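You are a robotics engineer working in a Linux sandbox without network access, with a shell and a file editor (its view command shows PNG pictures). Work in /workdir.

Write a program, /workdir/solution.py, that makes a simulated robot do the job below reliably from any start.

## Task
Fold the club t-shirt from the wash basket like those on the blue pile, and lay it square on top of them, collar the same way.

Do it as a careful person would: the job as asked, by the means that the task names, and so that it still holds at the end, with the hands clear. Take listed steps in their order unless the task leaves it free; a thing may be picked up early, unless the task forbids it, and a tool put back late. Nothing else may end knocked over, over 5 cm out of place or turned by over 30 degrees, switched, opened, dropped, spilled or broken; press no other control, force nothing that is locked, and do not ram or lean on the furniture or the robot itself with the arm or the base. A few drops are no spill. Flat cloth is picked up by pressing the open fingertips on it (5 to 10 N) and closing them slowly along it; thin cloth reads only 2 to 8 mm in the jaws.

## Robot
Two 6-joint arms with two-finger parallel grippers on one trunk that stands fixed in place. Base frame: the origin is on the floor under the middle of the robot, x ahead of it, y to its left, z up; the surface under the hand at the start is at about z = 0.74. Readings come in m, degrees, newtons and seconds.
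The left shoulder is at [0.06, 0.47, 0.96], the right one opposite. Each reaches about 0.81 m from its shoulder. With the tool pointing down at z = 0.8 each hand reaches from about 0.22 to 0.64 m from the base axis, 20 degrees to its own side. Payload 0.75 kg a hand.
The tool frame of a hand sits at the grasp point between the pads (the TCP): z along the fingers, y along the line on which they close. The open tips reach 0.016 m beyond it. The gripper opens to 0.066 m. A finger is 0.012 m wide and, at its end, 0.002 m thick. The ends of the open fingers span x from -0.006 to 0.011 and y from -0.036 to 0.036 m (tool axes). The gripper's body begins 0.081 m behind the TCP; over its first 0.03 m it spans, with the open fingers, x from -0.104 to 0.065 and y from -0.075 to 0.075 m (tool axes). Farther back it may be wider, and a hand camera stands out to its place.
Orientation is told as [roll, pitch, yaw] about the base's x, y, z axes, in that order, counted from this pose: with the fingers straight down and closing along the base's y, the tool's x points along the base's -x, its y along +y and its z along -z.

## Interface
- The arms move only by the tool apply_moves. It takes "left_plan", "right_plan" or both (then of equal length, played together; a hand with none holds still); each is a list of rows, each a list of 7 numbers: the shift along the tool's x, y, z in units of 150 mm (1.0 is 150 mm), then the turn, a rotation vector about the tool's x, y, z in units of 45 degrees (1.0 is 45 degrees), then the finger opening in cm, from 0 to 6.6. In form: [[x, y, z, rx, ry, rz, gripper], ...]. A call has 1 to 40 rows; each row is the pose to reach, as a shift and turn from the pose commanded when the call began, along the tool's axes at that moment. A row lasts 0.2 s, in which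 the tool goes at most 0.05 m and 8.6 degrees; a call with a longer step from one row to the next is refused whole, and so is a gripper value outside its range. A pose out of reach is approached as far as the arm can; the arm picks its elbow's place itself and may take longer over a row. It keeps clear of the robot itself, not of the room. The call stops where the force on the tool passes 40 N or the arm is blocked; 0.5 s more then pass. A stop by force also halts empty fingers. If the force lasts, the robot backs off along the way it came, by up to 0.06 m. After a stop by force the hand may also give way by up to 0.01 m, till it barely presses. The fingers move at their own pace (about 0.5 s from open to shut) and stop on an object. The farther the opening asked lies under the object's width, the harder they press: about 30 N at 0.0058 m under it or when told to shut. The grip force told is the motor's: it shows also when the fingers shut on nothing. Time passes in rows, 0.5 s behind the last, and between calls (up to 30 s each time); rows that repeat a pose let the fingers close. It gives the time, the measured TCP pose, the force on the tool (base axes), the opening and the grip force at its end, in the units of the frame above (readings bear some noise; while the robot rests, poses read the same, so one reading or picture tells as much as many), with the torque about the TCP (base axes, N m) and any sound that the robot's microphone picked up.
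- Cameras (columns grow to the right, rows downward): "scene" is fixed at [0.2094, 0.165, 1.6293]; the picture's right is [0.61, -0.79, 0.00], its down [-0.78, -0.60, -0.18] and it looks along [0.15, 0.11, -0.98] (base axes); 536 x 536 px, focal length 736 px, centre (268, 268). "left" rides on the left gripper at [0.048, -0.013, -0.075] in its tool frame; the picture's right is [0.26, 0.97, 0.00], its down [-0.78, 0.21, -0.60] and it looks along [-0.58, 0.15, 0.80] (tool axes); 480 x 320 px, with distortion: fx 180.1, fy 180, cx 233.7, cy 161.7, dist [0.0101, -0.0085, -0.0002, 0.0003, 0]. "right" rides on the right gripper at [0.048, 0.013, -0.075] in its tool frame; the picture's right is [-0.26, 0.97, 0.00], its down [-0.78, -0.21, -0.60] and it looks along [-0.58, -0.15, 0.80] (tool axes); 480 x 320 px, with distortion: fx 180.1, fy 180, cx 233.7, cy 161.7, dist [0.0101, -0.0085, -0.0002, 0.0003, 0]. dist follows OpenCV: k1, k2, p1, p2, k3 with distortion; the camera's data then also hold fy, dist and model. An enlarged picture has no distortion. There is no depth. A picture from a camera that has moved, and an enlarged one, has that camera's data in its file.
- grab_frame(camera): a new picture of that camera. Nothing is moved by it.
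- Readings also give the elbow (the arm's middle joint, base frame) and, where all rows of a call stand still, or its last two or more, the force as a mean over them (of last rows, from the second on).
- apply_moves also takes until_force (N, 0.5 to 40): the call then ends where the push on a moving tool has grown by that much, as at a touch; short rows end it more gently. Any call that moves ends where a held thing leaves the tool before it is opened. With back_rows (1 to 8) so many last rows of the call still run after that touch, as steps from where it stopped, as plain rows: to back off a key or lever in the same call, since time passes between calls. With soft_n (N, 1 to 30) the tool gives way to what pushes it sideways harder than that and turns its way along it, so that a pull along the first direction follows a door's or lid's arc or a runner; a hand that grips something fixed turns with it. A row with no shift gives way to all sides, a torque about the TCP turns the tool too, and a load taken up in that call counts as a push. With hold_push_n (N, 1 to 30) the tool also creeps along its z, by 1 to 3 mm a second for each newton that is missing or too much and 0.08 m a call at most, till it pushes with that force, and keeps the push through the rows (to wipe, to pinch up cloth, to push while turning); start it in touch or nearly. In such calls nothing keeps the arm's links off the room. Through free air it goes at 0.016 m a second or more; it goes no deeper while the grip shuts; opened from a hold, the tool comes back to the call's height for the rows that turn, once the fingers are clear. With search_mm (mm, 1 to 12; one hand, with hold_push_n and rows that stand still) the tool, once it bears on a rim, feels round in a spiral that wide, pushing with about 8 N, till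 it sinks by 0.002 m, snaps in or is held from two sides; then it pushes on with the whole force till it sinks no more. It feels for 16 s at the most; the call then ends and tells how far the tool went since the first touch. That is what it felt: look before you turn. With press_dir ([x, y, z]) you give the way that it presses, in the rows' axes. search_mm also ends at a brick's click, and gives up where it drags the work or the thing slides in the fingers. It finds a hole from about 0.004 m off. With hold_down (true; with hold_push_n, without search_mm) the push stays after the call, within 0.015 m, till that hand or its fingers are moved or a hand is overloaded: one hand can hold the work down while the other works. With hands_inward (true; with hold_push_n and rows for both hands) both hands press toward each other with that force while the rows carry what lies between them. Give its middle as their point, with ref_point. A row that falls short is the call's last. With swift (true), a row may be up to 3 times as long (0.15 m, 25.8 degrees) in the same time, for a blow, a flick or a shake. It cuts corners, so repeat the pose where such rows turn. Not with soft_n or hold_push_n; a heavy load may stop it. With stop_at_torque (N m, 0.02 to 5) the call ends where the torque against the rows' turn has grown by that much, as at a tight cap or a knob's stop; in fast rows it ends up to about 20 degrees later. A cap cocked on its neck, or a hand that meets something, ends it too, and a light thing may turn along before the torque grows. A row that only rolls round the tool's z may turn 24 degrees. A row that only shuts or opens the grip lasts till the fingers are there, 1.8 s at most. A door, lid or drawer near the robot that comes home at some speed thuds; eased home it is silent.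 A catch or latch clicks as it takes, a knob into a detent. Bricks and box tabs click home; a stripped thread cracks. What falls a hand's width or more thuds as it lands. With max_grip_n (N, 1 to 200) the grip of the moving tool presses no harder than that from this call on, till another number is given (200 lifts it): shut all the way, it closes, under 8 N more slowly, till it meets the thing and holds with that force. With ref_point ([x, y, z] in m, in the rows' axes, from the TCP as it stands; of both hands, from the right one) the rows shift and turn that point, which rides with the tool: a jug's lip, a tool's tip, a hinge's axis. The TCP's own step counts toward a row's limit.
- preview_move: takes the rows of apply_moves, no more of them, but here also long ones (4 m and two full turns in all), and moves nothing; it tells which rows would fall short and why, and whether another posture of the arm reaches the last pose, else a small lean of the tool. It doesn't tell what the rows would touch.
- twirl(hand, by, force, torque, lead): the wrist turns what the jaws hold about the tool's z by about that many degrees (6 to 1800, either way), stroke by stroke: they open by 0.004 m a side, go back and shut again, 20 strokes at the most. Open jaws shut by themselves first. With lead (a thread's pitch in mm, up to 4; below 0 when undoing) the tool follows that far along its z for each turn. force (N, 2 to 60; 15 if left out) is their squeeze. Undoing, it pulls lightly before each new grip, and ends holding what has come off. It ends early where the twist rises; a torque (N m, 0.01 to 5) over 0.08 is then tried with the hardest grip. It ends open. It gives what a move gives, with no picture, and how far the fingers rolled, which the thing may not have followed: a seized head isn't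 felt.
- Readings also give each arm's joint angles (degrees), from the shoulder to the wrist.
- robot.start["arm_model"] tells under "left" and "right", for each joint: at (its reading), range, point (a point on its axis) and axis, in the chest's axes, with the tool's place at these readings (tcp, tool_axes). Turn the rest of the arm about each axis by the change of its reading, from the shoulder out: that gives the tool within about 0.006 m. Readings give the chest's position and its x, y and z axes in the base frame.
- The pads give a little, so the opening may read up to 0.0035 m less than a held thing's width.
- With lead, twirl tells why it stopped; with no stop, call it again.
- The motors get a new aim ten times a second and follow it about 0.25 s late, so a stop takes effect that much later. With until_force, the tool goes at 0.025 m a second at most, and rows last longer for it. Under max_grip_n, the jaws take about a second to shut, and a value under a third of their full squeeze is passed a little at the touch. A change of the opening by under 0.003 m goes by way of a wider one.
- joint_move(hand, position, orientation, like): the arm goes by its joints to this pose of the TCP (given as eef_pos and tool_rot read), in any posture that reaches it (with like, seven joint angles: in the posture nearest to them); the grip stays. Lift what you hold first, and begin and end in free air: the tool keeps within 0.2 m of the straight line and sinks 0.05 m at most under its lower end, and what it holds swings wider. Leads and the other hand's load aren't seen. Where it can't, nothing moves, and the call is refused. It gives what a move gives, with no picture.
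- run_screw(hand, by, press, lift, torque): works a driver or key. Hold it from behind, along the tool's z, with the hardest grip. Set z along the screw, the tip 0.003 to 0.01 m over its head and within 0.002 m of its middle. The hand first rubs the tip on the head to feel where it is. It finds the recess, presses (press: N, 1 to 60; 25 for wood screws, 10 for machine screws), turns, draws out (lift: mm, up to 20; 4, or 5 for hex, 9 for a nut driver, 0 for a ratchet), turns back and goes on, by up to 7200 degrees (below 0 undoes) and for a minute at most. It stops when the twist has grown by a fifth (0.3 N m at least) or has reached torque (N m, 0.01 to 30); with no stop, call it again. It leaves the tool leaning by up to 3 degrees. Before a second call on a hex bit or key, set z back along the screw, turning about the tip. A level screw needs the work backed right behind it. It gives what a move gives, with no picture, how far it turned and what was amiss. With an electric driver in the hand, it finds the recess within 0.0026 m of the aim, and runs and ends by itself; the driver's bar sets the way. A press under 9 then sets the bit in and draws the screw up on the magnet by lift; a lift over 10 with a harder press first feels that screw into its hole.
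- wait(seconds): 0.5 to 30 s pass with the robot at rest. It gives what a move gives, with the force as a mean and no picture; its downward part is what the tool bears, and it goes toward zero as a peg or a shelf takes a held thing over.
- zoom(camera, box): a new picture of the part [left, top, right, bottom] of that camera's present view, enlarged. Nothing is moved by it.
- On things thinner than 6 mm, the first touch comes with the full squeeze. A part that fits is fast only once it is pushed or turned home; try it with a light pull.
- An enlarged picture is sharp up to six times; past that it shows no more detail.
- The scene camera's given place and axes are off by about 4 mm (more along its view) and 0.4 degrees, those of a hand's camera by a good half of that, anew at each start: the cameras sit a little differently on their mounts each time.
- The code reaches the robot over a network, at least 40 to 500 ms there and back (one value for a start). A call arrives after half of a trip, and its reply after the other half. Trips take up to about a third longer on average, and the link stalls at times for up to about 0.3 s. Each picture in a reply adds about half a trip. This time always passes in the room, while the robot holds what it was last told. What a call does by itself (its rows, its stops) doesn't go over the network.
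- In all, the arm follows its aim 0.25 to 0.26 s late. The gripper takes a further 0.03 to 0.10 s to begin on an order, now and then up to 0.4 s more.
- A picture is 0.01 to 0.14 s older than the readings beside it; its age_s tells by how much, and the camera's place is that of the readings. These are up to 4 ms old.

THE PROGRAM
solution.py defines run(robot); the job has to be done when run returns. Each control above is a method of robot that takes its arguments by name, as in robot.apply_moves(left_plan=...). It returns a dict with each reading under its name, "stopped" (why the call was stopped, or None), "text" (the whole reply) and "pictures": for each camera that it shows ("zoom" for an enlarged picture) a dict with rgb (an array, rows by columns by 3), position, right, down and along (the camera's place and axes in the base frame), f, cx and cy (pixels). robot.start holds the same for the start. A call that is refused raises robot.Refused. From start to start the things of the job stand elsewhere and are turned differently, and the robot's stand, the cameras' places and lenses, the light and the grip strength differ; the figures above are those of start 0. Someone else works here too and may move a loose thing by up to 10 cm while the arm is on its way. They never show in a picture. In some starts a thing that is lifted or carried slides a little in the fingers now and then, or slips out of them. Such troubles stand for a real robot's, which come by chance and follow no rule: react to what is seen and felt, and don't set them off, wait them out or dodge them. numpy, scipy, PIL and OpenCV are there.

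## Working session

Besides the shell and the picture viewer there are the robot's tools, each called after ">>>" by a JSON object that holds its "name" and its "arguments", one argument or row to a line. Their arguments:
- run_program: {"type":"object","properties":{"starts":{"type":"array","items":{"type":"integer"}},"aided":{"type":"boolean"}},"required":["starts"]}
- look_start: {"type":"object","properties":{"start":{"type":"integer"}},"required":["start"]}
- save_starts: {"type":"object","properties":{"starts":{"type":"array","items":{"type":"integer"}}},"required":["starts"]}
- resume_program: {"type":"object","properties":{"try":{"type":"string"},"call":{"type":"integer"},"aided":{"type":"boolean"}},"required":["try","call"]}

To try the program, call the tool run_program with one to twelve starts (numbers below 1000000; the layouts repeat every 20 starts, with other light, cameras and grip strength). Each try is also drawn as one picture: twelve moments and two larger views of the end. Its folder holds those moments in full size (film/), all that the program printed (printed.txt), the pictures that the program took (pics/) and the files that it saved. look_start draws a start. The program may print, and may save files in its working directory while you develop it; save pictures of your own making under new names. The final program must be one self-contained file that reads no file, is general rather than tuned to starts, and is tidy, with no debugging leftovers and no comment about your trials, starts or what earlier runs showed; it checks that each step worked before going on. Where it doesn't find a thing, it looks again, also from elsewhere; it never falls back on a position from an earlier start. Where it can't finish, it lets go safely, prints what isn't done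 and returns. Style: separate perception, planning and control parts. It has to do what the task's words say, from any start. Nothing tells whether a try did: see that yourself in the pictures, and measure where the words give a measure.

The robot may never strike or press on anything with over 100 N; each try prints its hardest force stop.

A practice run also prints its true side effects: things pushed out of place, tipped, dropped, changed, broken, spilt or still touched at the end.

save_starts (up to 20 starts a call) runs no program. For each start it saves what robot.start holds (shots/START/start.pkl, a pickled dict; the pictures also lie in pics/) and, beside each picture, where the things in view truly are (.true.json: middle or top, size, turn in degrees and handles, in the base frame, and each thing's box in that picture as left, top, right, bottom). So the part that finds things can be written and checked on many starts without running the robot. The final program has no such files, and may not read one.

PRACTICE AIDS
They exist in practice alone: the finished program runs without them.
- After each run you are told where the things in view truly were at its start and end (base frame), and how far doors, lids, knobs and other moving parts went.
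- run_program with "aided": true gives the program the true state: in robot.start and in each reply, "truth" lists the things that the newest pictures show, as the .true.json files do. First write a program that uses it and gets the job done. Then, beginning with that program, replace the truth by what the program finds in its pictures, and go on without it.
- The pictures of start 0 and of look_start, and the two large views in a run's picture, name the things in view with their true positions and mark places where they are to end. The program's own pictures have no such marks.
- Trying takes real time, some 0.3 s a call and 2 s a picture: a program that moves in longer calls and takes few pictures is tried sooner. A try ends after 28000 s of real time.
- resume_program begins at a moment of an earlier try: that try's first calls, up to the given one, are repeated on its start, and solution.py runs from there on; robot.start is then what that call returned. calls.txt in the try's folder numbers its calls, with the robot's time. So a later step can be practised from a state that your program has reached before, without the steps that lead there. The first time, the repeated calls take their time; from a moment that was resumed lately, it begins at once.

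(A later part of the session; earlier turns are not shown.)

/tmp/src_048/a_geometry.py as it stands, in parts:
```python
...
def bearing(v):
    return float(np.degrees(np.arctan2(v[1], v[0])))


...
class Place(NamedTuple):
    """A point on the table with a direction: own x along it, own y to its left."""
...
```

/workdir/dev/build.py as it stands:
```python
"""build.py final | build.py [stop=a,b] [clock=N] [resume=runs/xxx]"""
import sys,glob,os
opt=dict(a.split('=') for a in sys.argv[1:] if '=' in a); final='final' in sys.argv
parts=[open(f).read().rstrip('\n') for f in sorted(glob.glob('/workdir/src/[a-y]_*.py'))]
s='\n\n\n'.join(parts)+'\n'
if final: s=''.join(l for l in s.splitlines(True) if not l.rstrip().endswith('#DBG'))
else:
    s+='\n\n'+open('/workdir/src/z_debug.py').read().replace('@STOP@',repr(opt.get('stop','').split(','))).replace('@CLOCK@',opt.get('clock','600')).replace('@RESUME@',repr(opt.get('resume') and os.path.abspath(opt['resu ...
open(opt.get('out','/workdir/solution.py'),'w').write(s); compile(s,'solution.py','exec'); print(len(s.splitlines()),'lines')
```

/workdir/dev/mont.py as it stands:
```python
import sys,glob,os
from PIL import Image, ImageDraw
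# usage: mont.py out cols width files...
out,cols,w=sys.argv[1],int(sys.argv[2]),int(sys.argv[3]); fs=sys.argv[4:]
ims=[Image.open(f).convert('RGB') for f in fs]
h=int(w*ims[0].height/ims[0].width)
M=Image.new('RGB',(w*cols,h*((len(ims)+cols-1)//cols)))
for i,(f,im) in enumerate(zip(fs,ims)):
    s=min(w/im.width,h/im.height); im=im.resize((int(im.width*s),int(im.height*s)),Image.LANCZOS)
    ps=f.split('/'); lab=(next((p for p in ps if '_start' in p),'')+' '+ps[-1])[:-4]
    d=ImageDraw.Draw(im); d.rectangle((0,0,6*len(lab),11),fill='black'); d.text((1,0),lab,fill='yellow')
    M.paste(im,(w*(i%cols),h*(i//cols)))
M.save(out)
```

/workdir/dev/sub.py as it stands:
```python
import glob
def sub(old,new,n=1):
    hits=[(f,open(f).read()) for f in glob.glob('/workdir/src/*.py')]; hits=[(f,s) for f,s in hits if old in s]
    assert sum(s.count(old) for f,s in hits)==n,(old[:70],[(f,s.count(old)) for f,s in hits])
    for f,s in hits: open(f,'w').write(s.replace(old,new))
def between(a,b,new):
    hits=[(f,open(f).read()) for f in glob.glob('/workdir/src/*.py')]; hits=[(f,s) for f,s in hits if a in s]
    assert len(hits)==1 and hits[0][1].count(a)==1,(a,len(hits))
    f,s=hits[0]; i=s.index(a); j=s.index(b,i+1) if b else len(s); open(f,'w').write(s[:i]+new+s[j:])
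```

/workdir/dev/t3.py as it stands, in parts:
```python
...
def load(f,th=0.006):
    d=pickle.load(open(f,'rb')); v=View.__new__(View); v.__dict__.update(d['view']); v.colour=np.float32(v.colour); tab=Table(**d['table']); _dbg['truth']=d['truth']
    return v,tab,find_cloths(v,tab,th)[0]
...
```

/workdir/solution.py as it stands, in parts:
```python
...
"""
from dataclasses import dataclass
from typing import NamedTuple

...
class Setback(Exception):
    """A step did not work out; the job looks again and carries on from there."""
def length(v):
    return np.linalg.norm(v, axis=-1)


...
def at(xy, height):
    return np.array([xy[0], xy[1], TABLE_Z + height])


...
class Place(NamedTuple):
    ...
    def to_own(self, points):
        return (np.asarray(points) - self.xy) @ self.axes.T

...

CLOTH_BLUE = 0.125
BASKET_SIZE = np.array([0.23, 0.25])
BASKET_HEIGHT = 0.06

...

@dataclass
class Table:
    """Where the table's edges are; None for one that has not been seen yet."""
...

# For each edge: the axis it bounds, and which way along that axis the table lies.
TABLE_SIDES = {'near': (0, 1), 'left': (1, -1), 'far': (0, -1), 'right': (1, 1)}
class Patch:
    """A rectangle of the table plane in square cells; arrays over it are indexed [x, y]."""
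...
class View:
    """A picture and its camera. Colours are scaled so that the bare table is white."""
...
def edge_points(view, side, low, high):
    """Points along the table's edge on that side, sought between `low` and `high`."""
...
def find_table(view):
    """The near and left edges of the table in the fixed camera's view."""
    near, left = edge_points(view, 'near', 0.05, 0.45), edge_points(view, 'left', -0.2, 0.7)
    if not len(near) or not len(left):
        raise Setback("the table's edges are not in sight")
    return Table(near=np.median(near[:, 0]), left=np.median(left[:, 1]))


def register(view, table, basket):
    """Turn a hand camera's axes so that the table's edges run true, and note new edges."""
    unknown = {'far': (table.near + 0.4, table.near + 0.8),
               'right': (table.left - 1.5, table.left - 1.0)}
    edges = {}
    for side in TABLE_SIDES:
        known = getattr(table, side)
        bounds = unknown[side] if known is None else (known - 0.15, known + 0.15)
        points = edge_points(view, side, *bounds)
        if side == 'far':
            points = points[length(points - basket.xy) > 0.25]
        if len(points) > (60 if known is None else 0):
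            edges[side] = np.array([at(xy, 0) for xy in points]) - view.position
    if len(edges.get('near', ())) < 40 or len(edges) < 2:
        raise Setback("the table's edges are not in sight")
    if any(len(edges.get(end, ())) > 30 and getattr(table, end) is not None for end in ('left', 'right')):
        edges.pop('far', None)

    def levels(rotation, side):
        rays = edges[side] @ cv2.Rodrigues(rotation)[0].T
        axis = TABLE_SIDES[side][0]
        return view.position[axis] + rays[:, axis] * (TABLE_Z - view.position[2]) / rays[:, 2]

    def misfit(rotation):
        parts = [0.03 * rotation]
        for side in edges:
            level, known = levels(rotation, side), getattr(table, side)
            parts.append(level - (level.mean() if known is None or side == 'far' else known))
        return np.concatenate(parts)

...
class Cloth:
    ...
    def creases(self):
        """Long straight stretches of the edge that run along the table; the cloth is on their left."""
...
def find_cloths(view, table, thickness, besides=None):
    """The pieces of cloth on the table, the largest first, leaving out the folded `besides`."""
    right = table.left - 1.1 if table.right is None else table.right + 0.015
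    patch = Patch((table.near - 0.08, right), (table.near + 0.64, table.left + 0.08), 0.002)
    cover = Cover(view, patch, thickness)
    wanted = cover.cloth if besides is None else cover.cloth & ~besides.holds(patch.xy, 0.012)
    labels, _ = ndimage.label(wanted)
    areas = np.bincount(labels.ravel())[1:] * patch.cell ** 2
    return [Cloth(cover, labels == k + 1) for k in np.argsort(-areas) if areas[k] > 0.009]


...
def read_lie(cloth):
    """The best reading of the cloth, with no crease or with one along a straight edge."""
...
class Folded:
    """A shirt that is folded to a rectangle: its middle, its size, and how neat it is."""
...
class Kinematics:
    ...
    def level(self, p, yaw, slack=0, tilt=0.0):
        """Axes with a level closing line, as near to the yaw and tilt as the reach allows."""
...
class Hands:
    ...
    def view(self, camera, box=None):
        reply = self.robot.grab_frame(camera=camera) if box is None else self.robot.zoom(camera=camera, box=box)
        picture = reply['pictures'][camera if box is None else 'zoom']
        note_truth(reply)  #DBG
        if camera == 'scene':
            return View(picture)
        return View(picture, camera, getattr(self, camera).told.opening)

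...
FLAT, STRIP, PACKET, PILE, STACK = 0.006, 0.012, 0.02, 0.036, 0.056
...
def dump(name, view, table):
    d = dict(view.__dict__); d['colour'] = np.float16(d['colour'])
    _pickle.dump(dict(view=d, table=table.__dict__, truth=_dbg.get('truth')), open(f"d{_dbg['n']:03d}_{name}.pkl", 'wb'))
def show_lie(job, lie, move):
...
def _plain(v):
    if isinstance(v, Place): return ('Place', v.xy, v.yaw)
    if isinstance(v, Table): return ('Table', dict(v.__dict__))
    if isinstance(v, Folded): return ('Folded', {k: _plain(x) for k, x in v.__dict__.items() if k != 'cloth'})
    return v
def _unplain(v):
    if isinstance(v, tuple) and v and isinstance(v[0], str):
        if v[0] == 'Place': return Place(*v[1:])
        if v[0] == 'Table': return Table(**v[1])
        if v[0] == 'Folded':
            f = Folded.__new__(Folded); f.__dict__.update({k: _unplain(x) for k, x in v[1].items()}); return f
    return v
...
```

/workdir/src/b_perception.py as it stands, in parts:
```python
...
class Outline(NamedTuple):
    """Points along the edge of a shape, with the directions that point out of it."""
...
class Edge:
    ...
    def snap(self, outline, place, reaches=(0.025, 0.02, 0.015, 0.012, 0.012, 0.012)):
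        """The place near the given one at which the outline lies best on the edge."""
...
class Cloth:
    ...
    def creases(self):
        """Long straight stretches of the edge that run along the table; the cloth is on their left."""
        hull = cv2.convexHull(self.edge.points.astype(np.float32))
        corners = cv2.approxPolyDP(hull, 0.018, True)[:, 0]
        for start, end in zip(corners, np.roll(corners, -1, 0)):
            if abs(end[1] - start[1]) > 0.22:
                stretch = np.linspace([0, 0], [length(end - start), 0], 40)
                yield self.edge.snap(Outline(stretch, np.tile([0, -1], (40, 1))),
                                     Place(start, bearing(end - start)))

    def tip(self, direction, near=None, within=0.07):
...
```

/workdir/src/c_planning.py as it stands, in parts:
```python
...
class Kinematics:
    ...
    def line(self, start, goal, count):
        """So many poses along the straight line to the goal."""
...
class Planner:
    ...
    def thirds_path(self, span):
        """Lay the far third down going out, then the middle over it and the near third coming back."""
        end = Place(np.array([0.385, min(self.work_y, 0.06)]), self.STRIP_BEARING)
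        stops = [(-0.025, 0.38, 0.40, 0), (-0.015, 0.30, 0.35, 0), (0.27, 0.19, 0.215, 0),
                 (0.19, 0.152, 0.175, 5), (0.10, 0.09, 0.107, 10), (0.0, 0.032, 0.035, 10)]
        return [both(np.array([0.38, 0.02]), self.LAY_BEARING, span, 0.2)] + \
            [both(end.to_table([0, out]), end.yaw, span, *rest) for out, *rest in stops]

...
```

```bash
cd /workdir && grep -E "LIE" /tmp/mock3/log.txt /tmp/mock12/log.txt | cut -c1-170; grep -h "LIE FOLD" runs/048*/log.txt | cut -c1-260; python3 dev/mont.py /tmp/m.png 4 400 /tmp/mock3/d*_lie.png
```

```text
/tmp/mock3/log.txt:LIE DRAG sc 0.20=0.77-0.60 sp 0.00 yaw -131 up 0 A 0.044|co 0.0 sh 0.0/0.0 sl 0.0/0.0|fl 0.0/0.9 he 0.7/0.7 
/tmp/mock3/log.txt:LIE ENDS sc 0.19=0.58-0.42 sp 0.00 yaw -97 up 0 A 0.051|co 0.3 sh 0.2/0.9 sl 0.0/0.2|fl 1.0/0.0 he 0.1/0.1 
/tmp/mock3/log.txt:LIE SIDE+1 sc 1.09=0.98-0.00 sp 0.00 yaw -21 up 1 A 0.105|co 1.0 sh 1.0/1.0 sl 0.5/1.0|fl 0.0/1.0 he 0.0/0.3 
/tmp/mock3/log.txt:LIE SIDE+1 sc 1.10=0.98-0.00 sp 0.00 yaw -68 up 1 A 0.144|co 1.0 sh 1.0/1.0 sl 0.8/1.0|fl 0.6/1.0 he 0.9/1.0 
/tmp/mock3/log.txt:LIE SIDE-1 sc 0.41=0.71-0.11 sp 0.01 yaw -107 up 0 A 0.079|co 0.6 sh 0.1/0.3 sl 0.2/0.0|fl 0.0/1.0 he 0.9/1.0 
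/tmp/mock3/log.txt:LIE DRAG sc -0.40=0.48-0.71 sp 0.00 yaw -106 up 0 A 0.046|co 0.0 sh 0.0/0.0 sl 0.0/0.0|fl 1.0/0.0 he 1.0/0.3 
/tmp/mock12/log.txt:LIE DRAG sc 0.19=0.77-0.60 sp 0.00 yaw -131 up 0 A 0.044|co 0.0 sh 0.0/0.0 sl 0.0/0.0|fl 0.0/0.9 he 0.7/0.7 
/tmp/mock12/log.txt:LIE ENDS sc 0.19=0.58-0.42 sp 0.00 yaw -97 up 0 A 0.051|co 0.4 sh 0.2/0.9 sl 0.0/0.2|fl 1.0/0.0 he 0.1/0.1 
/tmp/mock12/log.txt:LIE SIDE+1 sc 1.08=0.97-0.00 sp 0.00 yaw -21 up 1 A 0.106|co 1.0 sh 1.0/1.0 sl 0.6/1.0|fl 0.0/1.0 he 0.0/0.3 
/tmp/mock12/log.txt:LIE FOLD sc 1.10=0.98-0.00 sp 0.00 yaw -69 up 1 A 0.145|co 1.0 sh 1.0/1.0 sl 1.0/0.8|fl 1.0/0.7 he 1.0/0.9 
LIE FOLD sc 0.85=0.77-0.05 sp 0.00 yaw -66 up 1 A 0.117|co 0.6 sh 1.0/0.6 sl 0.8/0.0|fl 0.9/0.0 he 0.6/0.4 TRUE [[0.546, 0.101, 0.75], [0.296, 0.001, 0.747], [0.33, -0.31, 0.743], [0.593, -0.198, 0.741]] neck [0.581, -0.297, 0.744] top 0.774
LIE FOLD sc 0.90=0.79-0.02 sp 0.00 yaw -74 up 1 A 0.115|co 0.7 sh 1.0/0.4 sl 0.9/0.0|fl 0.9/0.0 he 0.6/0.6 TRUE [[0.575, 0.058, 0.742], [0.335, -0.02, 0.752], [0.321, -0.372, 0.747], [0.534, -0.265, 0.744]] neck [0.58, -0.383, 0.742] top 0.768
LIE FOLD sc 1.04=0.91-0.01 sp 0.00 yaw -72 up 1 A 0.121|co 0.8 sh 1.0/0.6 sl 0.9/0.0|fl 0.9/0.0 he 0.9/0.9 TRUE [[0.561, 0.102, 0.744], [0.324, 0.019, 0.742], [0.326, -0.334, 0.748], [0.563, -0.221, 0.741]] neck [0.587, -0.339, 0.742] top 0.774
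LIE FOLD sc 1.07=0.94-0.00 sp 0.00 yaw -72 up 1 A 0.115|co 0.9 sh 1.0/0.5 sl 0.9/0.0|fl 1.0/0.0 he 1.0/0.9 TRUE [[0.57, 0.1, 0.743], [0.324, 0.011, 0.752], [0.338, -0.332, 0.743], [0.572, -0.228, 0.745]] neck [0.6, -0.34, 0.742] top 0.762
LIE FOLD sc 1.01=0.89-0.01 sp 0.00 yaw -73 up 1 A 0.117|co 0.8 sh 1.0/0.5 sl 0.9/0.0|fl 0.8/0.0 he 0.9/0.8 TRUE [[0.559, 0.105, 0.749], [0.341, 0.03, 0.742], [0.335, -0.323, 0.749], [0.553, -0.202, 0.741]] neck [0.592, -0.329, 0.742] top 0.772
LIE FOLD sc 1.03=0.91-0.01 sp 0.00 yaw -72 up 1 A 0.122|co 0.9 sh 1.0/0.5 sl 0.9/0.0|fl 0.9/0.0 he 0.9/0.8 TRUE [[0.549, 0.109, 0.747], [0.324, 0.02, 0.742], [0.327, -0.321, 0.746], [0.573, -0.216, 0.741]] neck [0.589, -0.333, 0.742] top 0.767
```

View /tmp/m.png

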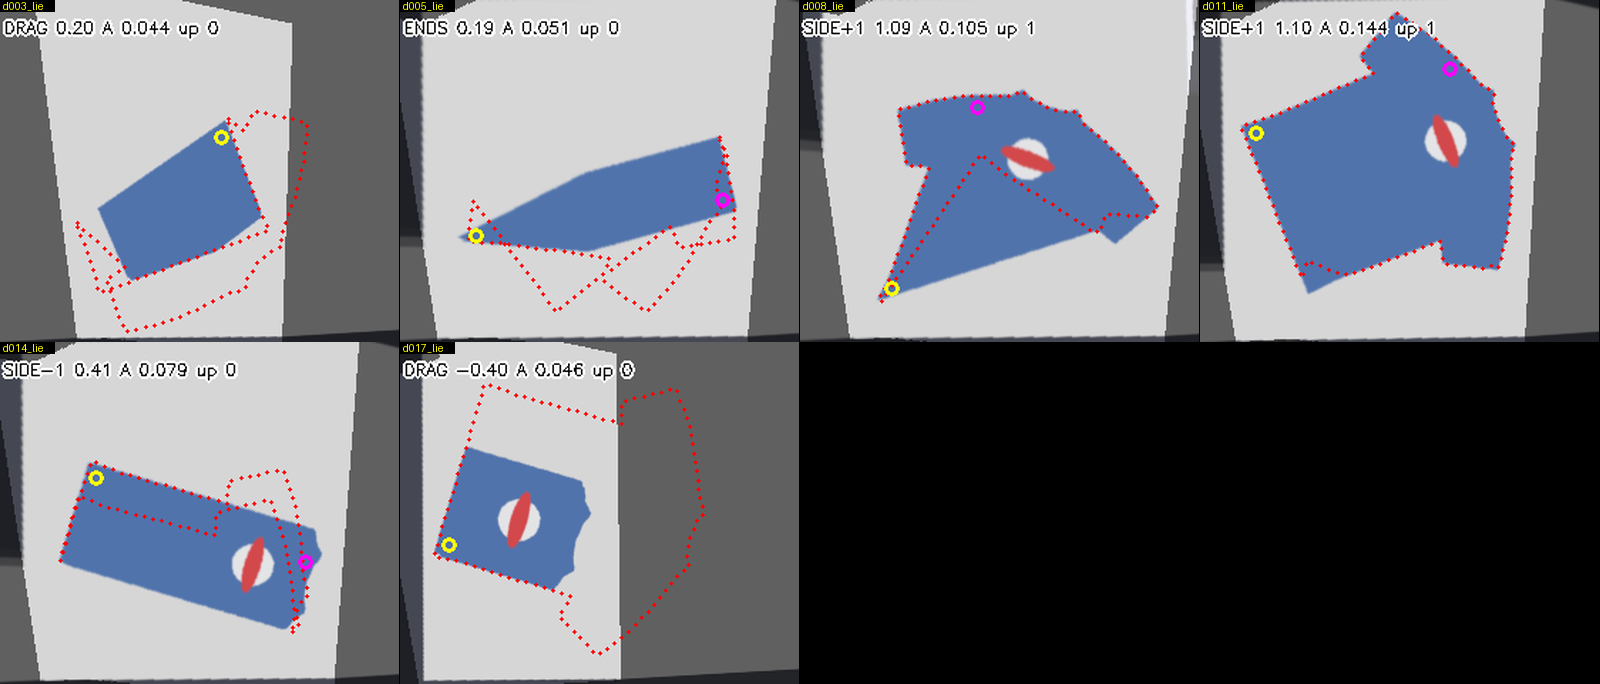

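```bash
cd /workdir && cat dev/t3.py; cat > /tmp/cr.py <<'EOF'
import runpy, numpy as np, glob, pickle, os
os.chdir('/tmp')
S=runpy.run_path('/workdir/solution.py'); globals().update(S)
for f in sorted(glob.glob('/workdir/runs/048*/d*_lie.pkl'))+['/tmp/mock3/d011_lie.pkl']:
    d=pickle.load(open(f,'rb')); v=View.__new__(View); v.__dict__.update(d['view']); v.colour=np.float32(v.colour); t=Table(**d['table'])
    c=[c for c in find_cloths(v,t,FLAT) if c.centre[1]>-.45][0]
    if c.area<.06: continue
    l=read_lie(c)
    out=[]
    for cr in c.creases():
        own=cr.to_own(c.edge.points); near=own[np.abs(own[:,1])<.012]
        out.append((round(len(near)*.004,2), 'USED' if abs(cr.yaw-l.crease.yaw)<.01 else ''))
    print(f[-25:], round(l.score,2), round(c.area,3), out)
EOF
python3 -W ignore /tmp/cr.py
```

```text
"""t3.py out cols files... : read_lie + plan on stored views"""
import sys,glob,time,pickle
from multiprocessing import Pool
for f in ('a_geometry','b_perception','c_planning'): exec(open(f'/workdir/src/{f}.py').read())
exec(open('/workdir/src/z_debug.py').read().replace('@STOP@','[]').replace('@CLOCK@','0').replace('@RESUME@','None'))
cv2.setNumThreads(1)
def log(*a): pass
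def load(f,th=0.006):
    d=pickle.load(open(f,'rb')); v=View.__new__(View); v.__dict__.update(d['view']); v.colour=np.float32(v.colour); tab=Table(**d['table']); _dbg['truth']=d['truth']
    return v,tab,find_cloths(v,tab,th)[0]
def one(f):
    v,tab,c=load(f); t0=time.time(); l=read_lie(c); t=time.time()-t0
    plan=Planner(Kinematics('left'),Kinematics('right'),tab); act=''; marks=[]
    if True:
        mv=plan.spreading_moves(l,False)[0]; act=mv.name+str(mv.way); marks=[g.xy for g in mv.grips]
    P=Patch(c.centre.round(2)-[0.24,0.32],c.centre.round(2)+[0.2399,0.3199],0.0025)
    im=draw(v,P,None,[l.outline.points[::2]],marks,f"{f.split('/')[-1][:-8]} {l.score:.2f}={l.parts[0]:.2f}-{l.parts[1]:.2f} A{c.area:.3f}|{act} up{int(l.face_up)}"); label_truth(im,P)
    return im
if __name__=='__main__':
    n=int(sys.argv[2]); ims=Pool(2).map(one,sys.argv[3:])
    while len(ims)%n: ims.append(ims[0]*0)
    cv2.imwrite(sys.argv[1],np.vstack([np.hstack(ims[i:i+n]) for i in range(0,len(ims),n)])[...,::-1])
048_start140/d016_lie.pkl 0.85 0.079 [(0.51, 'USED'), (0.34, '')]
048_start140/d026_lie.pkl 0.66 0.067 [(0.3, ''), (0.52, 'USED')]
048_start140/d029_lie.pkl 0.56 0.109 [(0.32, 'USED')]
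048_start140/d032_lie.pkl 0.85 0.117 [(0.28, ''), (0.38, 'USED')]
048_start142/d008_lie.pkl 0.53 0.07 [(0.49, 'USED')]
048_start142/d013_lie.pkl 1.06 0.092 [(0.46, 'USED')]
048_start142/d016_lie.pkl 0.9 0.115 [(0.42, 'USED'), (0.2, '')]
048_start143/d005_lie.pkl 0.44 0.066 [(0.31, ''), (0.43, 'USED')]
048_start143/d008_lie.pkl 1.06 0.09 [(0.54, 'USED')]
048_start143/d011_lie.pkl 1.04 0.121 [(0.4, 'USED'), (0.22, '')]
048_start144/d007_lie.pkl 0.36 0.06 [(0.41, 'USED')]
048_start144/d010_lie.pkl 1.07 0.098 [(0.49, 'USED')]
048_start144/d013_lie.pkl 0.64 0.123 [(0.23, 'USED')]
048_start144/d016_lie.pkl 1.07 0.115 [(0.18, ''), (0.42, 'USED')]
048_start148/d009_lie.pkl 1.07 0.098 [(0.46, 'USED')]
048_start148/d012_lie.pkl 1.01 0.117 [(0.4, 'USED'), (0.23, '')]
048_start150/d009_lie.pkl 1.05 0.09 [(0.54, 'USED')]
048_start150/d012_lie.pkl 1.03 0.122 [(0.39, 'USED'), (0.28, '')]
/tmp/mock3/d011_lie.pkl 1.1 0.144 [(0.22, 'USED'), (0.22, '')]
```

```bash
cd /workdir/dev && grep -n "HEM_X + 0.018" -A1 /tmp/src_048/c_planning.py; cat > /tmp/e7.py <<'EOF'
from sub import *
sub('''                yield self.edge.snap(Outline(stretch, np.tile([0, -1], (40, 1))),
                                     Place(start, bearing(end - start)))
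''','''                line = self.edge.snap(Outline(stretch, np.tile([0, -1], (40, 1))),
                                      Place(start, bearing(end - start)))
                if 0.004 * np.sum(np.abs(line.to_own(self.edge.points)[:, 1]) < 0.012) > 0.27:
                    yield line
''')
sub('''[(-0.025, 0.38, 0.40, 0), (-0.015, 0.30, 0.35, 0), (0.27, 0.19, 0.215, 0),
                 (0.19, 0.152, 0.175, 5), (0.10, 0.09, 0.107, 10), (0.0, 0.032, 0.035, 10)]''','''[(-0.025, 0.37, 0.39, 0), (-0.015, 0.287, 0.337, 0), (0.26, 0.176, 0.201, 0),
                 (0.18, 0.14, 0.162, 5), (0.10, 0.087, 0.103, 10), (0.0, 0.032, 0.035, 10)]''')
EOF
PYTHONPATH=. python3 /tmp/e7.py && cd .. && python3 dev/build.py clock=380 && time python3 -W ignore dev/mock2.py 12 3 0 1; grep -A75 "STEP stage_packet" /tmp/mock12/log.txt | sed 's/q\[.*//' | cut -c1-150
```

```text
263:        return self.grip_pair(lie.bottom(-1).to_table([HEM_X + 0.018, -0.088]),
264-                              lie.top.to_table([-0.036, -0.102]), 4.0, slack=15)
1641 lines
12 state 7 time 240 basket [0.005 0.   ]
3 state 7 time 238 basket [0.003 0.001]
0 state 7 time 256 basket [0.001 0.001]
1 state 7 time 257 basket [0.001 0.   ]
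STEP stage_packet at 139.8
  142.5 l [0.25 0.6  1.07] e[0 0 0] F[0 0 0] tilt 0 gap 36.0 
  142.5 r [ 0.109 -0.275  1.459] e[0 0 0] F[0 0 0] tilt 61 gap 66.0 
register [-0.1  0.   0. ] {'near': (168, 0.23, 0.001), 'left': (90, 0.09, 0.003)}
FOLDED |packet [ 0.454 -0.03 ] -107.1|L 0.235 W 0.191 b 0.003 d 0.002|em [ 0.001 -0.   ] 
  145.0 r [ 0.463 -0.002  0.877] e[0 0 0] F[0 0 0] tilt 28 gap 66.0 
  146.1 r [ 0.463 -0.002  0.807] e[0 0 0] F[0 0 0] tilt 28 gap 66.0 
  147.2 r [ 0.463 -0.002  0.779] e[0 0 0] F[0 0 0] tilt 28 gap 66.0 
  148.3 r [ 0.463 -0.002  0.759] e[0 0 0] F[0 0 0] tilt 28 gap 66.0 
  149.2 r [ 0.463 -0.002  0.756] e[0 0 0] F[0 0 6] tilt 28 gap 66.0 
  154.1 r [ 0.602 -0.03   0.755] e[0 0 0] F[0 0 9] tilt 42 gap 66.0 
  155.4 r [ 0.602 -0.03   0.865] e[0 0 0] F[0 0 0] tilt 42 gap 66.0 
STEP fetch_pile at 155.4
  158.7 r [ 0.282 -0.603  1.466] e[0 0 0] F[0 0 0] tilt 65 gap 66.0 
register [-1.6 -0.1 -0.2] {'near': (171, 0.23, 0.002), 'far': (73, 0.838, 0.001), 'right': (76, -1.145, 0.006)}
FOLDED |pile [ 0.433 -0.92 ] 1.0|L 0.233 W 0.196 b 0.004 d 0.002|em [-0.001 -0.   ] 
  161.2 r [ 0.415 -1.054  0.902] e[0 0 0] F[0 0 0] tilt 38 gap 66.0 
  162.3 r [ 0.415 -1.054  0.832] e[0 0 0] F[0 0 0] tilt 38 gap 66.0 
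  163.6 r [ 0.415 -1.054  0.786] e[0 0 0] F[0 0 0] tilt 38 gap 66.0 
  172.3 r [ 0.364 -0.231  0.761] e[0 0 0] F[0 0 0] tilt 10 gap 66.0 
  174.0 r [ 0.357 -0.167  0.761] e[0 0 0] F[0 0 0] tilt 10 gap 66.0 
  175.5 r [ 0.357 -0.167  0.891] e[0 0 0] F[0 0 0] tilt 10 gap 66.0 
STEP fetch_pile at 175.5
  177.8 r [ 0.109 -0.275  1.459] e[0 0 0] F[0 0 0] tilt 61 gap 66.0 
register [-0.3  0.   0. ] {'near': (168, 0.23, 0.001), 'left': (126, 0.09, 0.002)}
FOLDED |pile [ 0.373 -0.039] 1.1|L 0.228 W 0.192 b 0.004 d 0.003|em [0.003 0.001] 
STEP stack at 177.8
register [-0.3  0.   0. ] {'near': (168, 0.23, 0.001), 'left': (126, 0.09, 0.002)}
FOLDED |packet [ 0.629 -0.035] 0.2|L 0.233 W 0.192 b 0.003 d 0.001|em [0.002 0.   ] 
  180.5 l [0.536 0.035 0.882] e[0 0 0] F[0 0 0] tilt 30 gap 38.0 
  180.5 r [ 0.537 -0.106  0.882] e[0 0 0] F[0 0 0] tilt 30 gap 38.0 
  181.6 l [0.536 0.035 0.812] e[0 0 0] F[0 0 0] tilt 30 gap 38.0 
  181.6 r [ 0.537 -0.106  0.812] e[0 0 0] F[0 0 0] tilt 30 gap 38.0 
shift left [0.002 0.01 ] 0.045
shift right [0.004 0.002] 0.033
  182.9 l [0.538 0.045 0.773] e[0 0 0] F[0 0 0] tilt 30 gap 38.0 
  182.9 r [ 0.541 -0.104  0.773] e[0 0 0] F[0 0 0] tilt 30 gap 38.0 
  184.0 l [0.538 0.045 0.754] e[0 0 0] F[ 0  0 10] tilt 30 gap 38.0 
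  184.0 r [ 0.541 -0.104  0.753] e[0 0 0] F[ 0  0 14] tilt 30 gap 38.0 
  184.9 l [0.538 0.045 0.756] e[0 0 0] F[0 0 6] tilt 30 gap 38.0 
  184.9 r [ 0.541 -0.104  0.756] e[0 0 0] F[0 0 7] tilt 30 gap 38.0 
  185.8 l [0.538 0.045 0.756] e[0 0 0] F[0 0 6] tilt 30 gap 3.0 
  185.8 r [ 0.541 -0.104  0.756] e[0 0 0] F[0 0 7] tilt 30 gap 3.0 
  187.5 l [0.458 0.046 0.86 ] e[0 0 0] F[0 0 0] tilt 30 gap 3.0 
  187.5 r [ 0.463 -0.109  0.858] e[0 0 0] F[0 0 0] tilt 30 gap 3.0 
  190.0 l [0.278 0.042 0.815] e[0 0 0] F[0 0 0] tilt 29 gap 3.0 
  190.0 r [ 0.283 -0.112  0.815] e[0 0 0] F[0 0 0] tilt 25 gap 3.0 
  191.7 l [0.277 0.062 0.935] e[0 0 0] F[0 0 0] tilt 29 gap 35.0 
  191.7 r [ 0.283 -0.132  0.935] e[0 0 0] F[0 0 0] tilt 25 gap 35.0 
STEP return_pile at 191.7
  194.2 l [0.25 0.6  1.07] e[0 0 0] F[0 0 0] tilt 0 gap 36.0 
  194.2 r [ 0.109 -0.275  1.459] e[0 0 0] F[0 0 0] tilt 61 gap 66.0 
register [-0.  0.  0.] {'near': (168, 0.23, 0.001), 'left': (70, 0.09, 0.003)}
FOLDED |top [ 0.372 -0.034] 1.2|L 0.236 W 0.194 b 0.003 d 0.003|em [0.001 0.   ] 
  196.5 l [0.361 0.098 0.903] e[0 0 0] F[0 0 0] tilt 26 gap 66.0 
  197.6 l [0.361 0.098 0.833] e[0 0 0] F[0 0 0] tilt 26 gap 66.0 
  198.9 l [0.361 0.098 0.788] e[0 0 0] F[0 0 0] tilt 26 gap 66.0 
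  202.2 l [ 0.376 -0.095  0.762] e[0 0 0] F[0 0 0] tilt 26 gap 66.0 
  203.7 l [ 0.376 -0.095  0.892] e[0 0 0] F[0 0 0] tilt 26 gap 66.0 
STEP return_pile at 203.70000000000002
  206.8 l [0.25 0.6  1.07] e[0 0 0] F[0 0 0] tilt 0 gap 36.0 
register [-0.  0.  0.] {'near': (168, 0.23, 0.001), 'left': (129, 0.09, 0.002)}
FOLDED |top [ 0.386 -0.227] 0.9|L 0.236 W 0.192 b 0.004 d 0.002|em [0.002 0.   ] 
  209.1 r [ 0.376 -0.096  0.903] e[0 0 0] F[0 0 0] tilt 26 gap 66.0 
  210.2 r [ 0.376 -0.096  0.833] e[0 0 0] F[0 0 0] tilt 26 gap 66.0 
  211.5 r [ 0.376 -0.096  0.788] e[0 0 0] F[0 0 0] tilt 26 gap 66.0 
  219.2 r [ 0.409 -0.76   0.762] e[0 0 0] F[0 0 0] tilt 26 gap 66.0 
  220.7 r [ 0.409 -0.76   0.892] e[0 0 0] F[0 0 0] tilt 26 gap 66.0 
STEP return_pile at 220.70000000000002
  223.2 r [ 0.282 -0.603  1.466] e[0 0 0] F[0 0 0] tilt 65 gap 66.0 
register [-1.6 -0.1 -0.2] {'near': (171, 0.23, 0.002), 'right': (77, -1.144, 0.006)}
FOLDED |top [ 0.42 -0.92] 0.8|L 0.238 W 0.196 b 0.004 d 0.001|em [-0.  0.] 
STEP return_basket at 223.20000000000002
  224.3 r [ 0.318 -0.497  1.466] e[0 0 0] F[0 0 0] tilt 65 gap 66.0 
register [-0.1 -0.   0. ] {'near': (164, 0.23, 0.001), 'left': (22, 0.09, 0.003), 'far': (42, 0.834, 0.004)}
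basket 0.99 Place(xy=array([ 0.69 , -0.619]), yaw=0)
real	0m37.497s
user	0m37.099s
sys	0m1.667s
```

```bash
cd /workdir/dev && cat > /tmp/e8.py <<'EOF'
from sub import *
between('@dataclass\nclass Table:','# For each edge','''class Table(NamedTuple):
    """Where the table's edges are."""
    near: float
    left: float

    @property
    def far(self):
        return self.near + TABLE_SIZE[0]

    @property
    def right(self):
        return self.left - TABLE_SIZE[1]


''')
sub('from dataclasses import dataclass\n','')
sub('CLOTH_BLUE = 0.125\n','CLOTH_BLUE = 0.125\nTABLE_SIZE = (0.6, 1.2)\n')
between('def register(','    def levels(','''def register(view, table, basket):
    """Turn a hand camera's axes so that the table's edges run true."""
    edges = {}
    for side in TABLE_SIDES:
        points = edge_points(view, side, getattr(table, side) - 0.15, getattr(table, side) + 0.15)
        if side == 'far':
            points = points[length(points - basket.xy) > 0.25]
        if len(points):
            edges[side] = np.array([at(xy, 0) for xy in points]) - view.position
    if len(edges.get('near', ())) < 40 or len(edges) < 2:
        raise Setback("the table's edges are not in sight")
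    if any(len(edges.get(end, ())) > 30 for end in ('left', 'right')):
        edges.pop('far', None)

''')
sub('''            level, known = levels(rotation, side), getattr(table, side)
            parts.append(level - (level.mean() if known is None or side == 'far' else known))''','''            level = levels(rotation, side)
            parts.append(level - (level.mean() if side == 'far' else getattr(table, side)))''')
sub('''    for side in edges:
        if getattr(table, side) is None:
            setattr(table, side, np.median(levels(rotation, side)))
''','')
sub('''    right = table.left - 1.1 if table.right is None else table.right + 0.015
    patch = Patch((table.near - 0.08, right), (table.near + 0.64, table.left + 0.08), 0.002)''','''    patch = Patch((table.near - 0.08, table.right + 0.03), (table.far + 0.04, table.left + 0.08), 0.002)''')
sub("table=table.__dict__","table=table._asdict()")
sub("if isinstance(v, Table): return ('Table', dict(v.__dict__))","if isinstance(v, Table): return ('Table', v._asdict())")
sub("return Table(**v[1])","return Table(v[1]['near'], v[1]['left'])")
EOF
PYTHONPATH=. python3 /tmp/e8.py && sed -i "s/Table(\*\*d\['table'\])/Table(d['table']['near'],d['table']['left'])/" t3.py /tmp/cr.py && cd .. && python3 dev/build.py clock=380 && ls runs/048_start143/pics | head -8 && cat > /tmp/rg.py <<'EOF'
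import runpy, numpy as np, glob, pickle, os, json
from PIL import Image
os.chdir('/tmp')
S=runpy.run_path('/workdir/solution.py'); globals().update(S)
register.__globals__['log']=lambda *a: print('   ',*a)
def pic(f):
    j=json.load(open(f[:-4]+'.json')); j['rgb']=np.array(Image.open(f).convert('RGB')); return j
for r in sorted(glob.glob('/workdir/runs/04[78]*')):
    sc=sorted(glob.glob(r+'/pics/*_scene.png'))[0]; rt=sorted(glob.glob(r+'/pics/*_right.png'))[0]
    t=find_table(View(pic(sc))); v=register(View(pic(rt),'right',6.6),t,Place(np.array([.4,0]),0))
    c=[c for c in find_cloths(v,t,PILE) if c.centre[1]<-.45][0]; f=Folded(c)
    print(r[-12:], f.place.xy-[round((t.near-.03)*20)/20+.03+.203, round((t.left+.01)*20)/20-.01-.978], round(f.place.yaw,1), round(f.long,3), round(f.wide,3))
EOF
python3 -W ignore /tmp/rg.py
```

```text
1638 lines
000_left.json
000_left.png
000_right.json
000_right.png
000_scene.json
000_scene.png
002_scene.json
002_scene.png
    register [4.2 2.2 1.5] {'near': (40, 0.231, 0.003), 'far': (115, 0.775, 0.001)}Traceback (most recent call last):
  File "/tmp/rg.py", line 11, in <module>
    c=[c for c in find_cloths(v,t,PILE) if c.centre[1]<-.45][0]; f=Folded(c)
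      ~~~~~~~~~~~~~~~~~~~~~~~~~~~~~~~~~~~~~~~~~~~~~~~~~~~~~~^^^
IndexError: list index out of range
```

```bash
cd /workdir && sed -i "s#_right.png'))\[0\]#_right.png'))[1]#; s#_scene.png'))\[0\]#_scene.png'))[1]#" /tmp/rg.py && python3 -W ignore /tmp/rg.py
```

```text
    register [-0.7 -2.4  0.8] {'near': (129, 0.231, 0.001), 'left': (60, 0.347, 0.002), 'right': (117, -0.812, 0.003)}
047_start120 [-0.007 -0.01 ] 1.0 0.215 0.176
    register [-1.   0.9  3.4] {'near': (134, 0.183, 0.001), 'left': (66, 0.346, 0.001), 'right': (105, -0.856, 0.002)}
047_start121 [-0.004 -0.001] 1.2 0.22 0.179
    register [-1.7 -2.2 -0.8] {'near': (165, 0.185, 0.002), 'right': (82, -1.051, 0.005)}
047_start123 [-0.002 -0.004] 1.8 0.215 0.172
    register [ 1.8  0.  -3.4] {'near': (166, 0.188, 0.001), 'far': (118, 0.798, 0.001)}
047_start125 [0.003 0.004] 1.1 0.22 0.176
    register [ 0.  -1.5 -0.1] {'near': (166, 0.241, 0.001), 'right': (35, -1.102, 0.005)}
047_start132 [0.003 0.002] 0.5 0.214 0.171
    register [-0.  -1.9 -1.6] {'near': (151, 0.233, 0.001), 'left': (18, 0.267, 0.001), 'right': (139, -0.91, 0.004)}
047_start139 [-0.005 -0.006] 0.7 0.217 0.176
    register [-0.6 -2.9  0.8] {'near': (129, 0.236, 0.001), 'left': (63, 0.362, 0.002), 'right': (121, -0.809, 0.003)}
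048_start140 [-0.001 -0.005] 0.7 0.217 0.177
    register [-3.2  3.6  0.4] {'near': (161, 0.224, 0.001), 'right': (111, -1.105, 0.006)}
048_start142 [-0.011 -0.003] 0.8 0.213 0.17
    register [-1.7 -1.8 -0.8] {'near': (165, 0.183, 0.001), 'right': (83, -1.058, 0.003)}
048_start143 [-0.002 -0.008] 1.7 0.215 0.172
    register [-5.7 -1.9  2.4] {'near': (166, 0.184, 0.001), 'far': (115, 0.812, 0.02), 'right': (19, -0.997, 0.01)}
048_start144 [ 0.011 -0.109] 1.4 0.235 0.109
    register [-0.5  0.1  0. ] {'near': (138, 0.18, 0.001), 'left': (43, 0.338, 0.0), 'right': (120, -0.858, 0.003)}
048_start148 [-0.007 -0.003] 1.3 0.218 0.178
    register [ 3.4 -1.1  2.9] {'near': (160, 0.225, 0.001), 'left': (27, 0.297, 0.001), 'far': (152, 0.82, 0.001), 'right': (25, -0.894, 0.003)}
048_start150 [-0.012  0.009] 1.2 0.218 0.175
```

```bash
cd /workdir/dev && cat > /tmp/e9.py <<'EOF'
from sub import *
sub('''        if len(points):
            edges[side]''','''        if len(points) > (60 if side == 'right' else 0):
            edges[side]''')
EOF
PYTHONPATH=. python3 /tmp/e9.py && cd .. && python3 dev/build.py clock=400 && python3 -W ignore dev/mock2.py 12 4 && grep "FOLDED |pile" /tmp/mock12/log.txt
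```

```text
1638 lines
12 state 7 time 240 basket [0.005 0.   ]
4 state 7 time 238 basket [0.003 0.001]
FOLDED |pile [ 0.429 -0.891] 0.6|L 0.229 W 0.191 b 0.004 d 0.002|em [ 0.002 -0.001] 
FOLDED |pile [ 0.431 -0.893] 1.0|L 0.230 W 0.192 b 0.003 d 0.002|em [ 0.001 -0.001] 
FOLDED |pile [ 0.374 -0.037] 1.1|L 0.228 W 0.192 b 0.004 d 0.003|em [0.003 0.001] 
```

>>> {"name": "run_program", "arguments": {
  "starts": [162,163,164,168,170,166],
  "aided": true
}}

```text
start 162: the program ran to its end; ended at 407 s after 214 calls; force stops 0; side effects: none; picture: runs/049_start162/film.png
truly, at the start (base frame, m): blue club t-shirt middle [0.466, -0.097, 0.776], its own corners (two of the hem, then the upper outer ends) [[0.449, -0.136, 0.746], [0.445, -0.078, 0.745], [0.414, -0.022, 0.745], [0.515, -0.134, 0.745]], the middle of its top edge [0.463, -0.033, 0.769], 20% lying open; wash basket middle [0.456, -0.098, 0.77], turned -75.0 degrees
truly, at the end (base frame, m): blue club t-shirt middle [0.504, -0.214, 0.745], its own corners (two of the hem, then the upper outer ends) [[0.565, 0.041, 0.742], [0.302, -0.061, 0.742], [0.338, -0.408, 0.745], [0.538, -0.269, 0.743]], the middle of its top edge [0.594, -0.398, 0.742], 82% lying open; wash basket middle [0.695, -0.591, 0.77], turned -82.0 degrees

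start 163: the program ran to its end; ended at 278 s after 186 calls; force stops 9, the hardest at 49 N; side effects: none; picture: runs/049_start163/film.png
truly, at the start (base frame, m): blue club t-shirt middle [0.437, -0.104, 0.776], its own corners (two of the hem, then the upper outer ends) [[0.399, -0.122, 0.746], [0.435, -0.075, 0.745], [0.45, -0.014, 0.745], [0.449, -0.165, 0.745]], the middle of its top edge [0.478, -0.055, 0.769], 20% lying open; wash basket middle [0.429, -0.099, 0.77], turned -117.0 degrees
truly, at the end (base frame, m): blue club t-shirt middle [0.592, 0.011, 0.753], its own corners (two of the hem, then the upper outer ends) [[0.654, 0.022, 0.741], [0.632, -0.098, 0.756], [0.674, 0.028, 0.755], [0.635, -0.03, 0.745]], the middle of its top edge [0.708, 0.032, 0.742], 31% lying open; folded blue t-shirt middle [0.383, -0.838, 0.771], turned -89.0 degrees; folded blue t-shirt middle [0.381, -0.835, 0.75], turned -91.0 degrees; top tool cabinet drawer middle [0.456, -1.4, 0.872], slid to 0.0 (shut 0.0, open 0.375)
truly, parts that move: second tool cabinet drawer slides from 0 (shut) to 375 (open) mm: 0 at the start, 0 to 0 on the way, 0 at the end; third tool cabinet drawer slides from 0 (shut) to 375 (open) mm: 0 at the start, 0 to 0 on the way, 0 at the end; top tool cabinet drawer slides from 0 (shut) to 375 (open) mm: 0 at the start, 0 to 0 on the way, 0 at the end
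fetch_pile: stopped in row 4 (right hand): the force on the tool passed its limit at 49 N (the readi
fetch_pile: stopped in row 4 (right hand): the force on the tool passed its limit at 40 N (the readi
fetch_pile: stopped in row 4 (right hand): the force on the tool passed its limit at 42 N (the readi
fetch_pile: stopped in row 4 (right hand): the force on the tool passed its limit at 40 N (the readi
looking: a pose was out of reach
fetch_pile: stopped in row 4 (right hand): the force on the tool passed its limit at 40 N (the readi
fetch_pile: stopped in row 4 (right hand): the force on the tool passed its limit at 44 N (the readi
looking: a pose was out of reach
fetch_pile: stopped in row 4 (right hand): the force on the tool passed its limit at 49 N (the readi
fetch_pile: stopped in row 4 (right hand): the force on the tool passed its limit at 40 N (the readi
fetch_pile: stopped in row 4 (right hand): the force on the tool passed its limit at 41 N (the readi

start 164: the program ran to its end; ended at 271 s after 177 calls; force stops 9, the hardest at 55 N; side effects: none; picture: runs/049_start164/film.png
truly, at the start (base frame, m): blue club t-shirt middle [0.426, -0.019, 0.776], its own corners (two of the hem, then the upper outer ends) [[0.389, -0.041, 0.746], [0.421, 0.009, 0.745], [0.43, 0.072, 0.745], [0.443, -0.078, 0.745]], the middle of its top edge [0.462, 0.033, 0.769], 19% lying open; wash basket middle [0.417, -0.015, 0.77], turned -112.0 degrees
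truly, at the end (base frame, m): blue club t-shirt middle [0.593, -0.023, 0.752], its own corners (two of the hem, then the upper outer ends) [[0.677, -0.032, 0.742], [0.652, -0.089, 0.747], [0.683, -0.031, 0.75], [0.664, -0.044, 0.746]], the middle of its top edge [0.708, 0.005, 0.742], 32% lying open; folded blue t-shirt middle [0.383, -0.788, 0.771], turned -89.0 degrees; folded blue t-shirt middle [0.381, -0.785, 0.75], turned -91.0 degrees; top tool cabinet drawer middle [0.456, -1.35, 0.872], slid to 0.0 (shut 0.0, open 0.375)
truly, parts that move: top tool cabinet drawer slides from 0 (shut) to 375 (open) mm: 0 at the start, 0 to 0 on the way, 0 at the end; second tool cabinet drawer slides from 0 (shut) to 375 (open) mm: 0 at the start, 0 to 0 on the way, 0 at the end
fetch_pile: stopped in row 3 (right hand): the force on the tool passed its limit at 47 N (the readi
fetch_pile: stopped in row 3 (right hand): the force on the tool passed its limit at 49 N (the readi
fetch_pile: stopped in row 3 (right hand): the force on the tool passed its limit at 55 N (the readi
looking: a pose was out of reach
fetch_pile: stopped in row 4 (right hand): the force on the tool passed its limit at 40 N (the readi
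fetch_pile: stopped in row 2 (right hand): the force on the tool passed its limit at 40 N (the readi
fetch_pile: stopped in row 3 (right hand): the force on the tool passed its limit at 50 N (the readi
fetch_pile: stopped in row 3 (right hand): the force on the tool passed its limit at 54 N (the readi
fetch_pile: stopped in row 3 (right hand): the force on the tool passed its limit at 51 N (the readi
fetch_pile: stopped in row 3 (right hand): the force on the tool passed its limit at 41 N (the readi

start 168: the program ran to its end; ended at 401 s after 239 calls; force stops 6, the hardest at 54 N; side effects: none; picture: runs/049_start168/film.png
truly, at the start (base frame, m): blue club t-shirt middle [0.451, 0.123, 0.776], its own corners (two of the hem, then the upper outer ends) [[0.437, 0.082, 0.746], [0.428, 0.141, 0.745], [0.393, 0.194, 0.745], [0.503, 0.09, 0.745]], the middle of its top edge [0.443, 0.186, 0.769], 20% lying open; wash basket middle [0.441, 0.121, 0.77], turned -71.0 degrees
truly, at the end (base frame, m): blue club t-shirt middle [0.613, -0.017, 0.753], its own corners (two of the hem, then the upper outer ends) [[0.699, 0.022, 0.742], [0.669, -0.094, 0.742], [0.675, 0.006, 0.759], [0.67, -0.051, 0.748]], the middle of its top edge [0.726, -0.024, 0.742], 30% lying open; folded blue t-shirt middle [0.383, -0.638, 0.771], turned -89.0 degrees; folded blue t-shirt middle [0.381, -0.635, 0.75], turned -91.0 degrees; wash basket middle [0.657, -0.613, 0.77], turned -88.0 degrees; top tool cabinet drawer middle [0.456, -1.2, 0.872], slid to 0.0 (shut 0.0, open 0.375)
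truly, parts that move: top tool cabinet drawer slides from 0 (shut) to 375 (open) mm: 0 at the start, 0 to 0 on the way, 0 at the end; second tool cabinet drawer slides from 0 (shut) to 375 (open) mm: 0 at the start, 0 to 0 on the way, 0 at the end
fetch_pile: stopped in row 2 (right hand): the force on the tool passed its limit at 40 N (the readi
fetch_pile: stopped in row 3 (right hand): the force on the tool passed its limit at 54 N (the readi
looking: a pose was out of reach
fetch_pile: stopped in row 3 (right hand): the force on the tool passed its limit at 40 N (the readi
fetch_pile: stopped in row 2 (right hand): the force on the tool passed its limit at 40 N (the readi
fetch_pile: stopped in row 2 (right hand): the force on the tool passed its limit at 40 N (the readi
fetch_pile: stopped in row 3 (right hand): the force on the tool passed its limit at 45 N (the readi

start 170: the program ran to its end; ended at 403 s after 219 calls; force stops 9, the hardest at 49 N; side effects: none; picture: runs/049_start170/film.png
truly, at the start (base frame, m): blue club t-shirt middle [0.462, 0.105, 0.776], its own corners (two of the hem, then the upper outer ends) [[0.43, 0.076, 0.746], [0.451, 0.132, 0.745], [0.448, 0.195, 0.745], [0.491, 0.05, 0.745]], the middle of its top edge [0.487, 0.164, 0.769], 20% lying open; wash basket middle [0.453, 0.108, 0.77], turned -100.0 degrees
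truly, at the end (base frame, m): blue club t-shirt middle [0.618, -0.011, 0.754], its own corners (two of the hem, then the upper outer ends) [[0.669, -0.026, 0.741], [0.656, -0.029, 0.746], [0.689, 0.003, 0.748], [0.666, -0.032, 0.746]], the middle of its top edge [0.745, -0.015, 0.742], 31% lying open; folded blue t-shirt middle [0.433, -0.688, 0.771], turned -89.0 degrees; folded blue t-shirt middle [0.431, -0.685, 0.75], turned -91.0 degrees; wash basket middle [0.693, -0.626, 0.77], turned -95.0 degrees; second tool cabinet drawer middle [0.506, -1.25, 0.779], slid to 0.0 (shut 0.0, open 0.375)
truly, parts that move: top tool cabinet drawer slides from 0 (shut) to 375 (open) mm: 0 at the start, 0 to 0 on the way, 0 at the end; second tool cabinet drawer slides from 0 (shut) to 375 (open) mm: 0 at the start, 0 to 0 on the way, 0 at the end
fetch_pile: stopped in row 2 (right hand): the force on the tool passed its limit at 40 N (the readi
fetch_pile: stopped in row 2 (right hand): the force on the tool passed its limit at 40 N (the readi
fetch_pile: stopped in row 2 (right hand): the force on the tool passed its limit at 49 N (the readi
fetch_pile: stopped in row 2 (right hand): the force on the tool passed its limit at 48 N (the readi
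fetch_pile: stopped in row 2 (right hand): the force on the tool passed its limit at 40 N (the readi
fetch_pile: stopped in row 2 (right hand): the force on the tool passed its limit at 40 N (the readi
fetch_pile: stopped in row 2 (right hand): the force on the tool passed its limit at 40 N (the readi
fetch_pile: stopped in row 2 (right hand): the force on the tool passed its limit at 40 N (the readi
fetch_pile: stopped in row 2 (right hand): the force on the tool passed its limit at 40 N (the readi

start 166: the program ran to its end; ended at 285 s after 188 calls; force stops 2, the hardest at 40 N; side effects: club pile was pushed out of place; picture: runs/049_start166/film.png
truly, at the start (base frame, m): blue club t-shirt middle [0.43, -0.076, 0.776], its own corners (two of the hem, then the upper outer ends) [[0.417, -0.117, 0.746], [0.407, -0.058, 0.745], [0.371, -0.006, 0.745], [0.483, -0.107, 0.745]], the middle of its top edge [0.421, -0.012, 0.769], 20% lying open; wash basket middle [0.421, -0.078, 0.77], turned -69.0 degrees
truly, at the end (base frame, m): blue club t-shirt middle [0.623, -0.034, 0.753], its own corners (two of the hem, then the upper outer ends) [[0.645, 0.029, 0.741], [0.663, -0.072, 0.744], [0.723, -0.051, 0.742], [0.654, -0.043, 0.753]], the middle of its top edge [0.73, -0.03, 0.742], 30% lying open
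truly, parts that move: top tool cabinet drawer slides from 0 (shut) to 375 (open) mm: 0 at the start, 0 to 0 on the way, 0 at the end
fetch_pile: stopped in row 2 (right hand): the force on the tool passed its limit at 40 N (the readi
fetch_pile: stopped in row 31 (right hand): the force on the tool passed its limit at 40 N (the read
fetch_pile: the pile is not in sight
fetch_pile: the pile is not in sight
fetch_pile: the pile is not in sight
fetch_pile: the pile is not in sight
fetch_pile: the pile is not in sight
fetch_pile: the pile is not in sight
fetch_pile: the pile is not in sight
```

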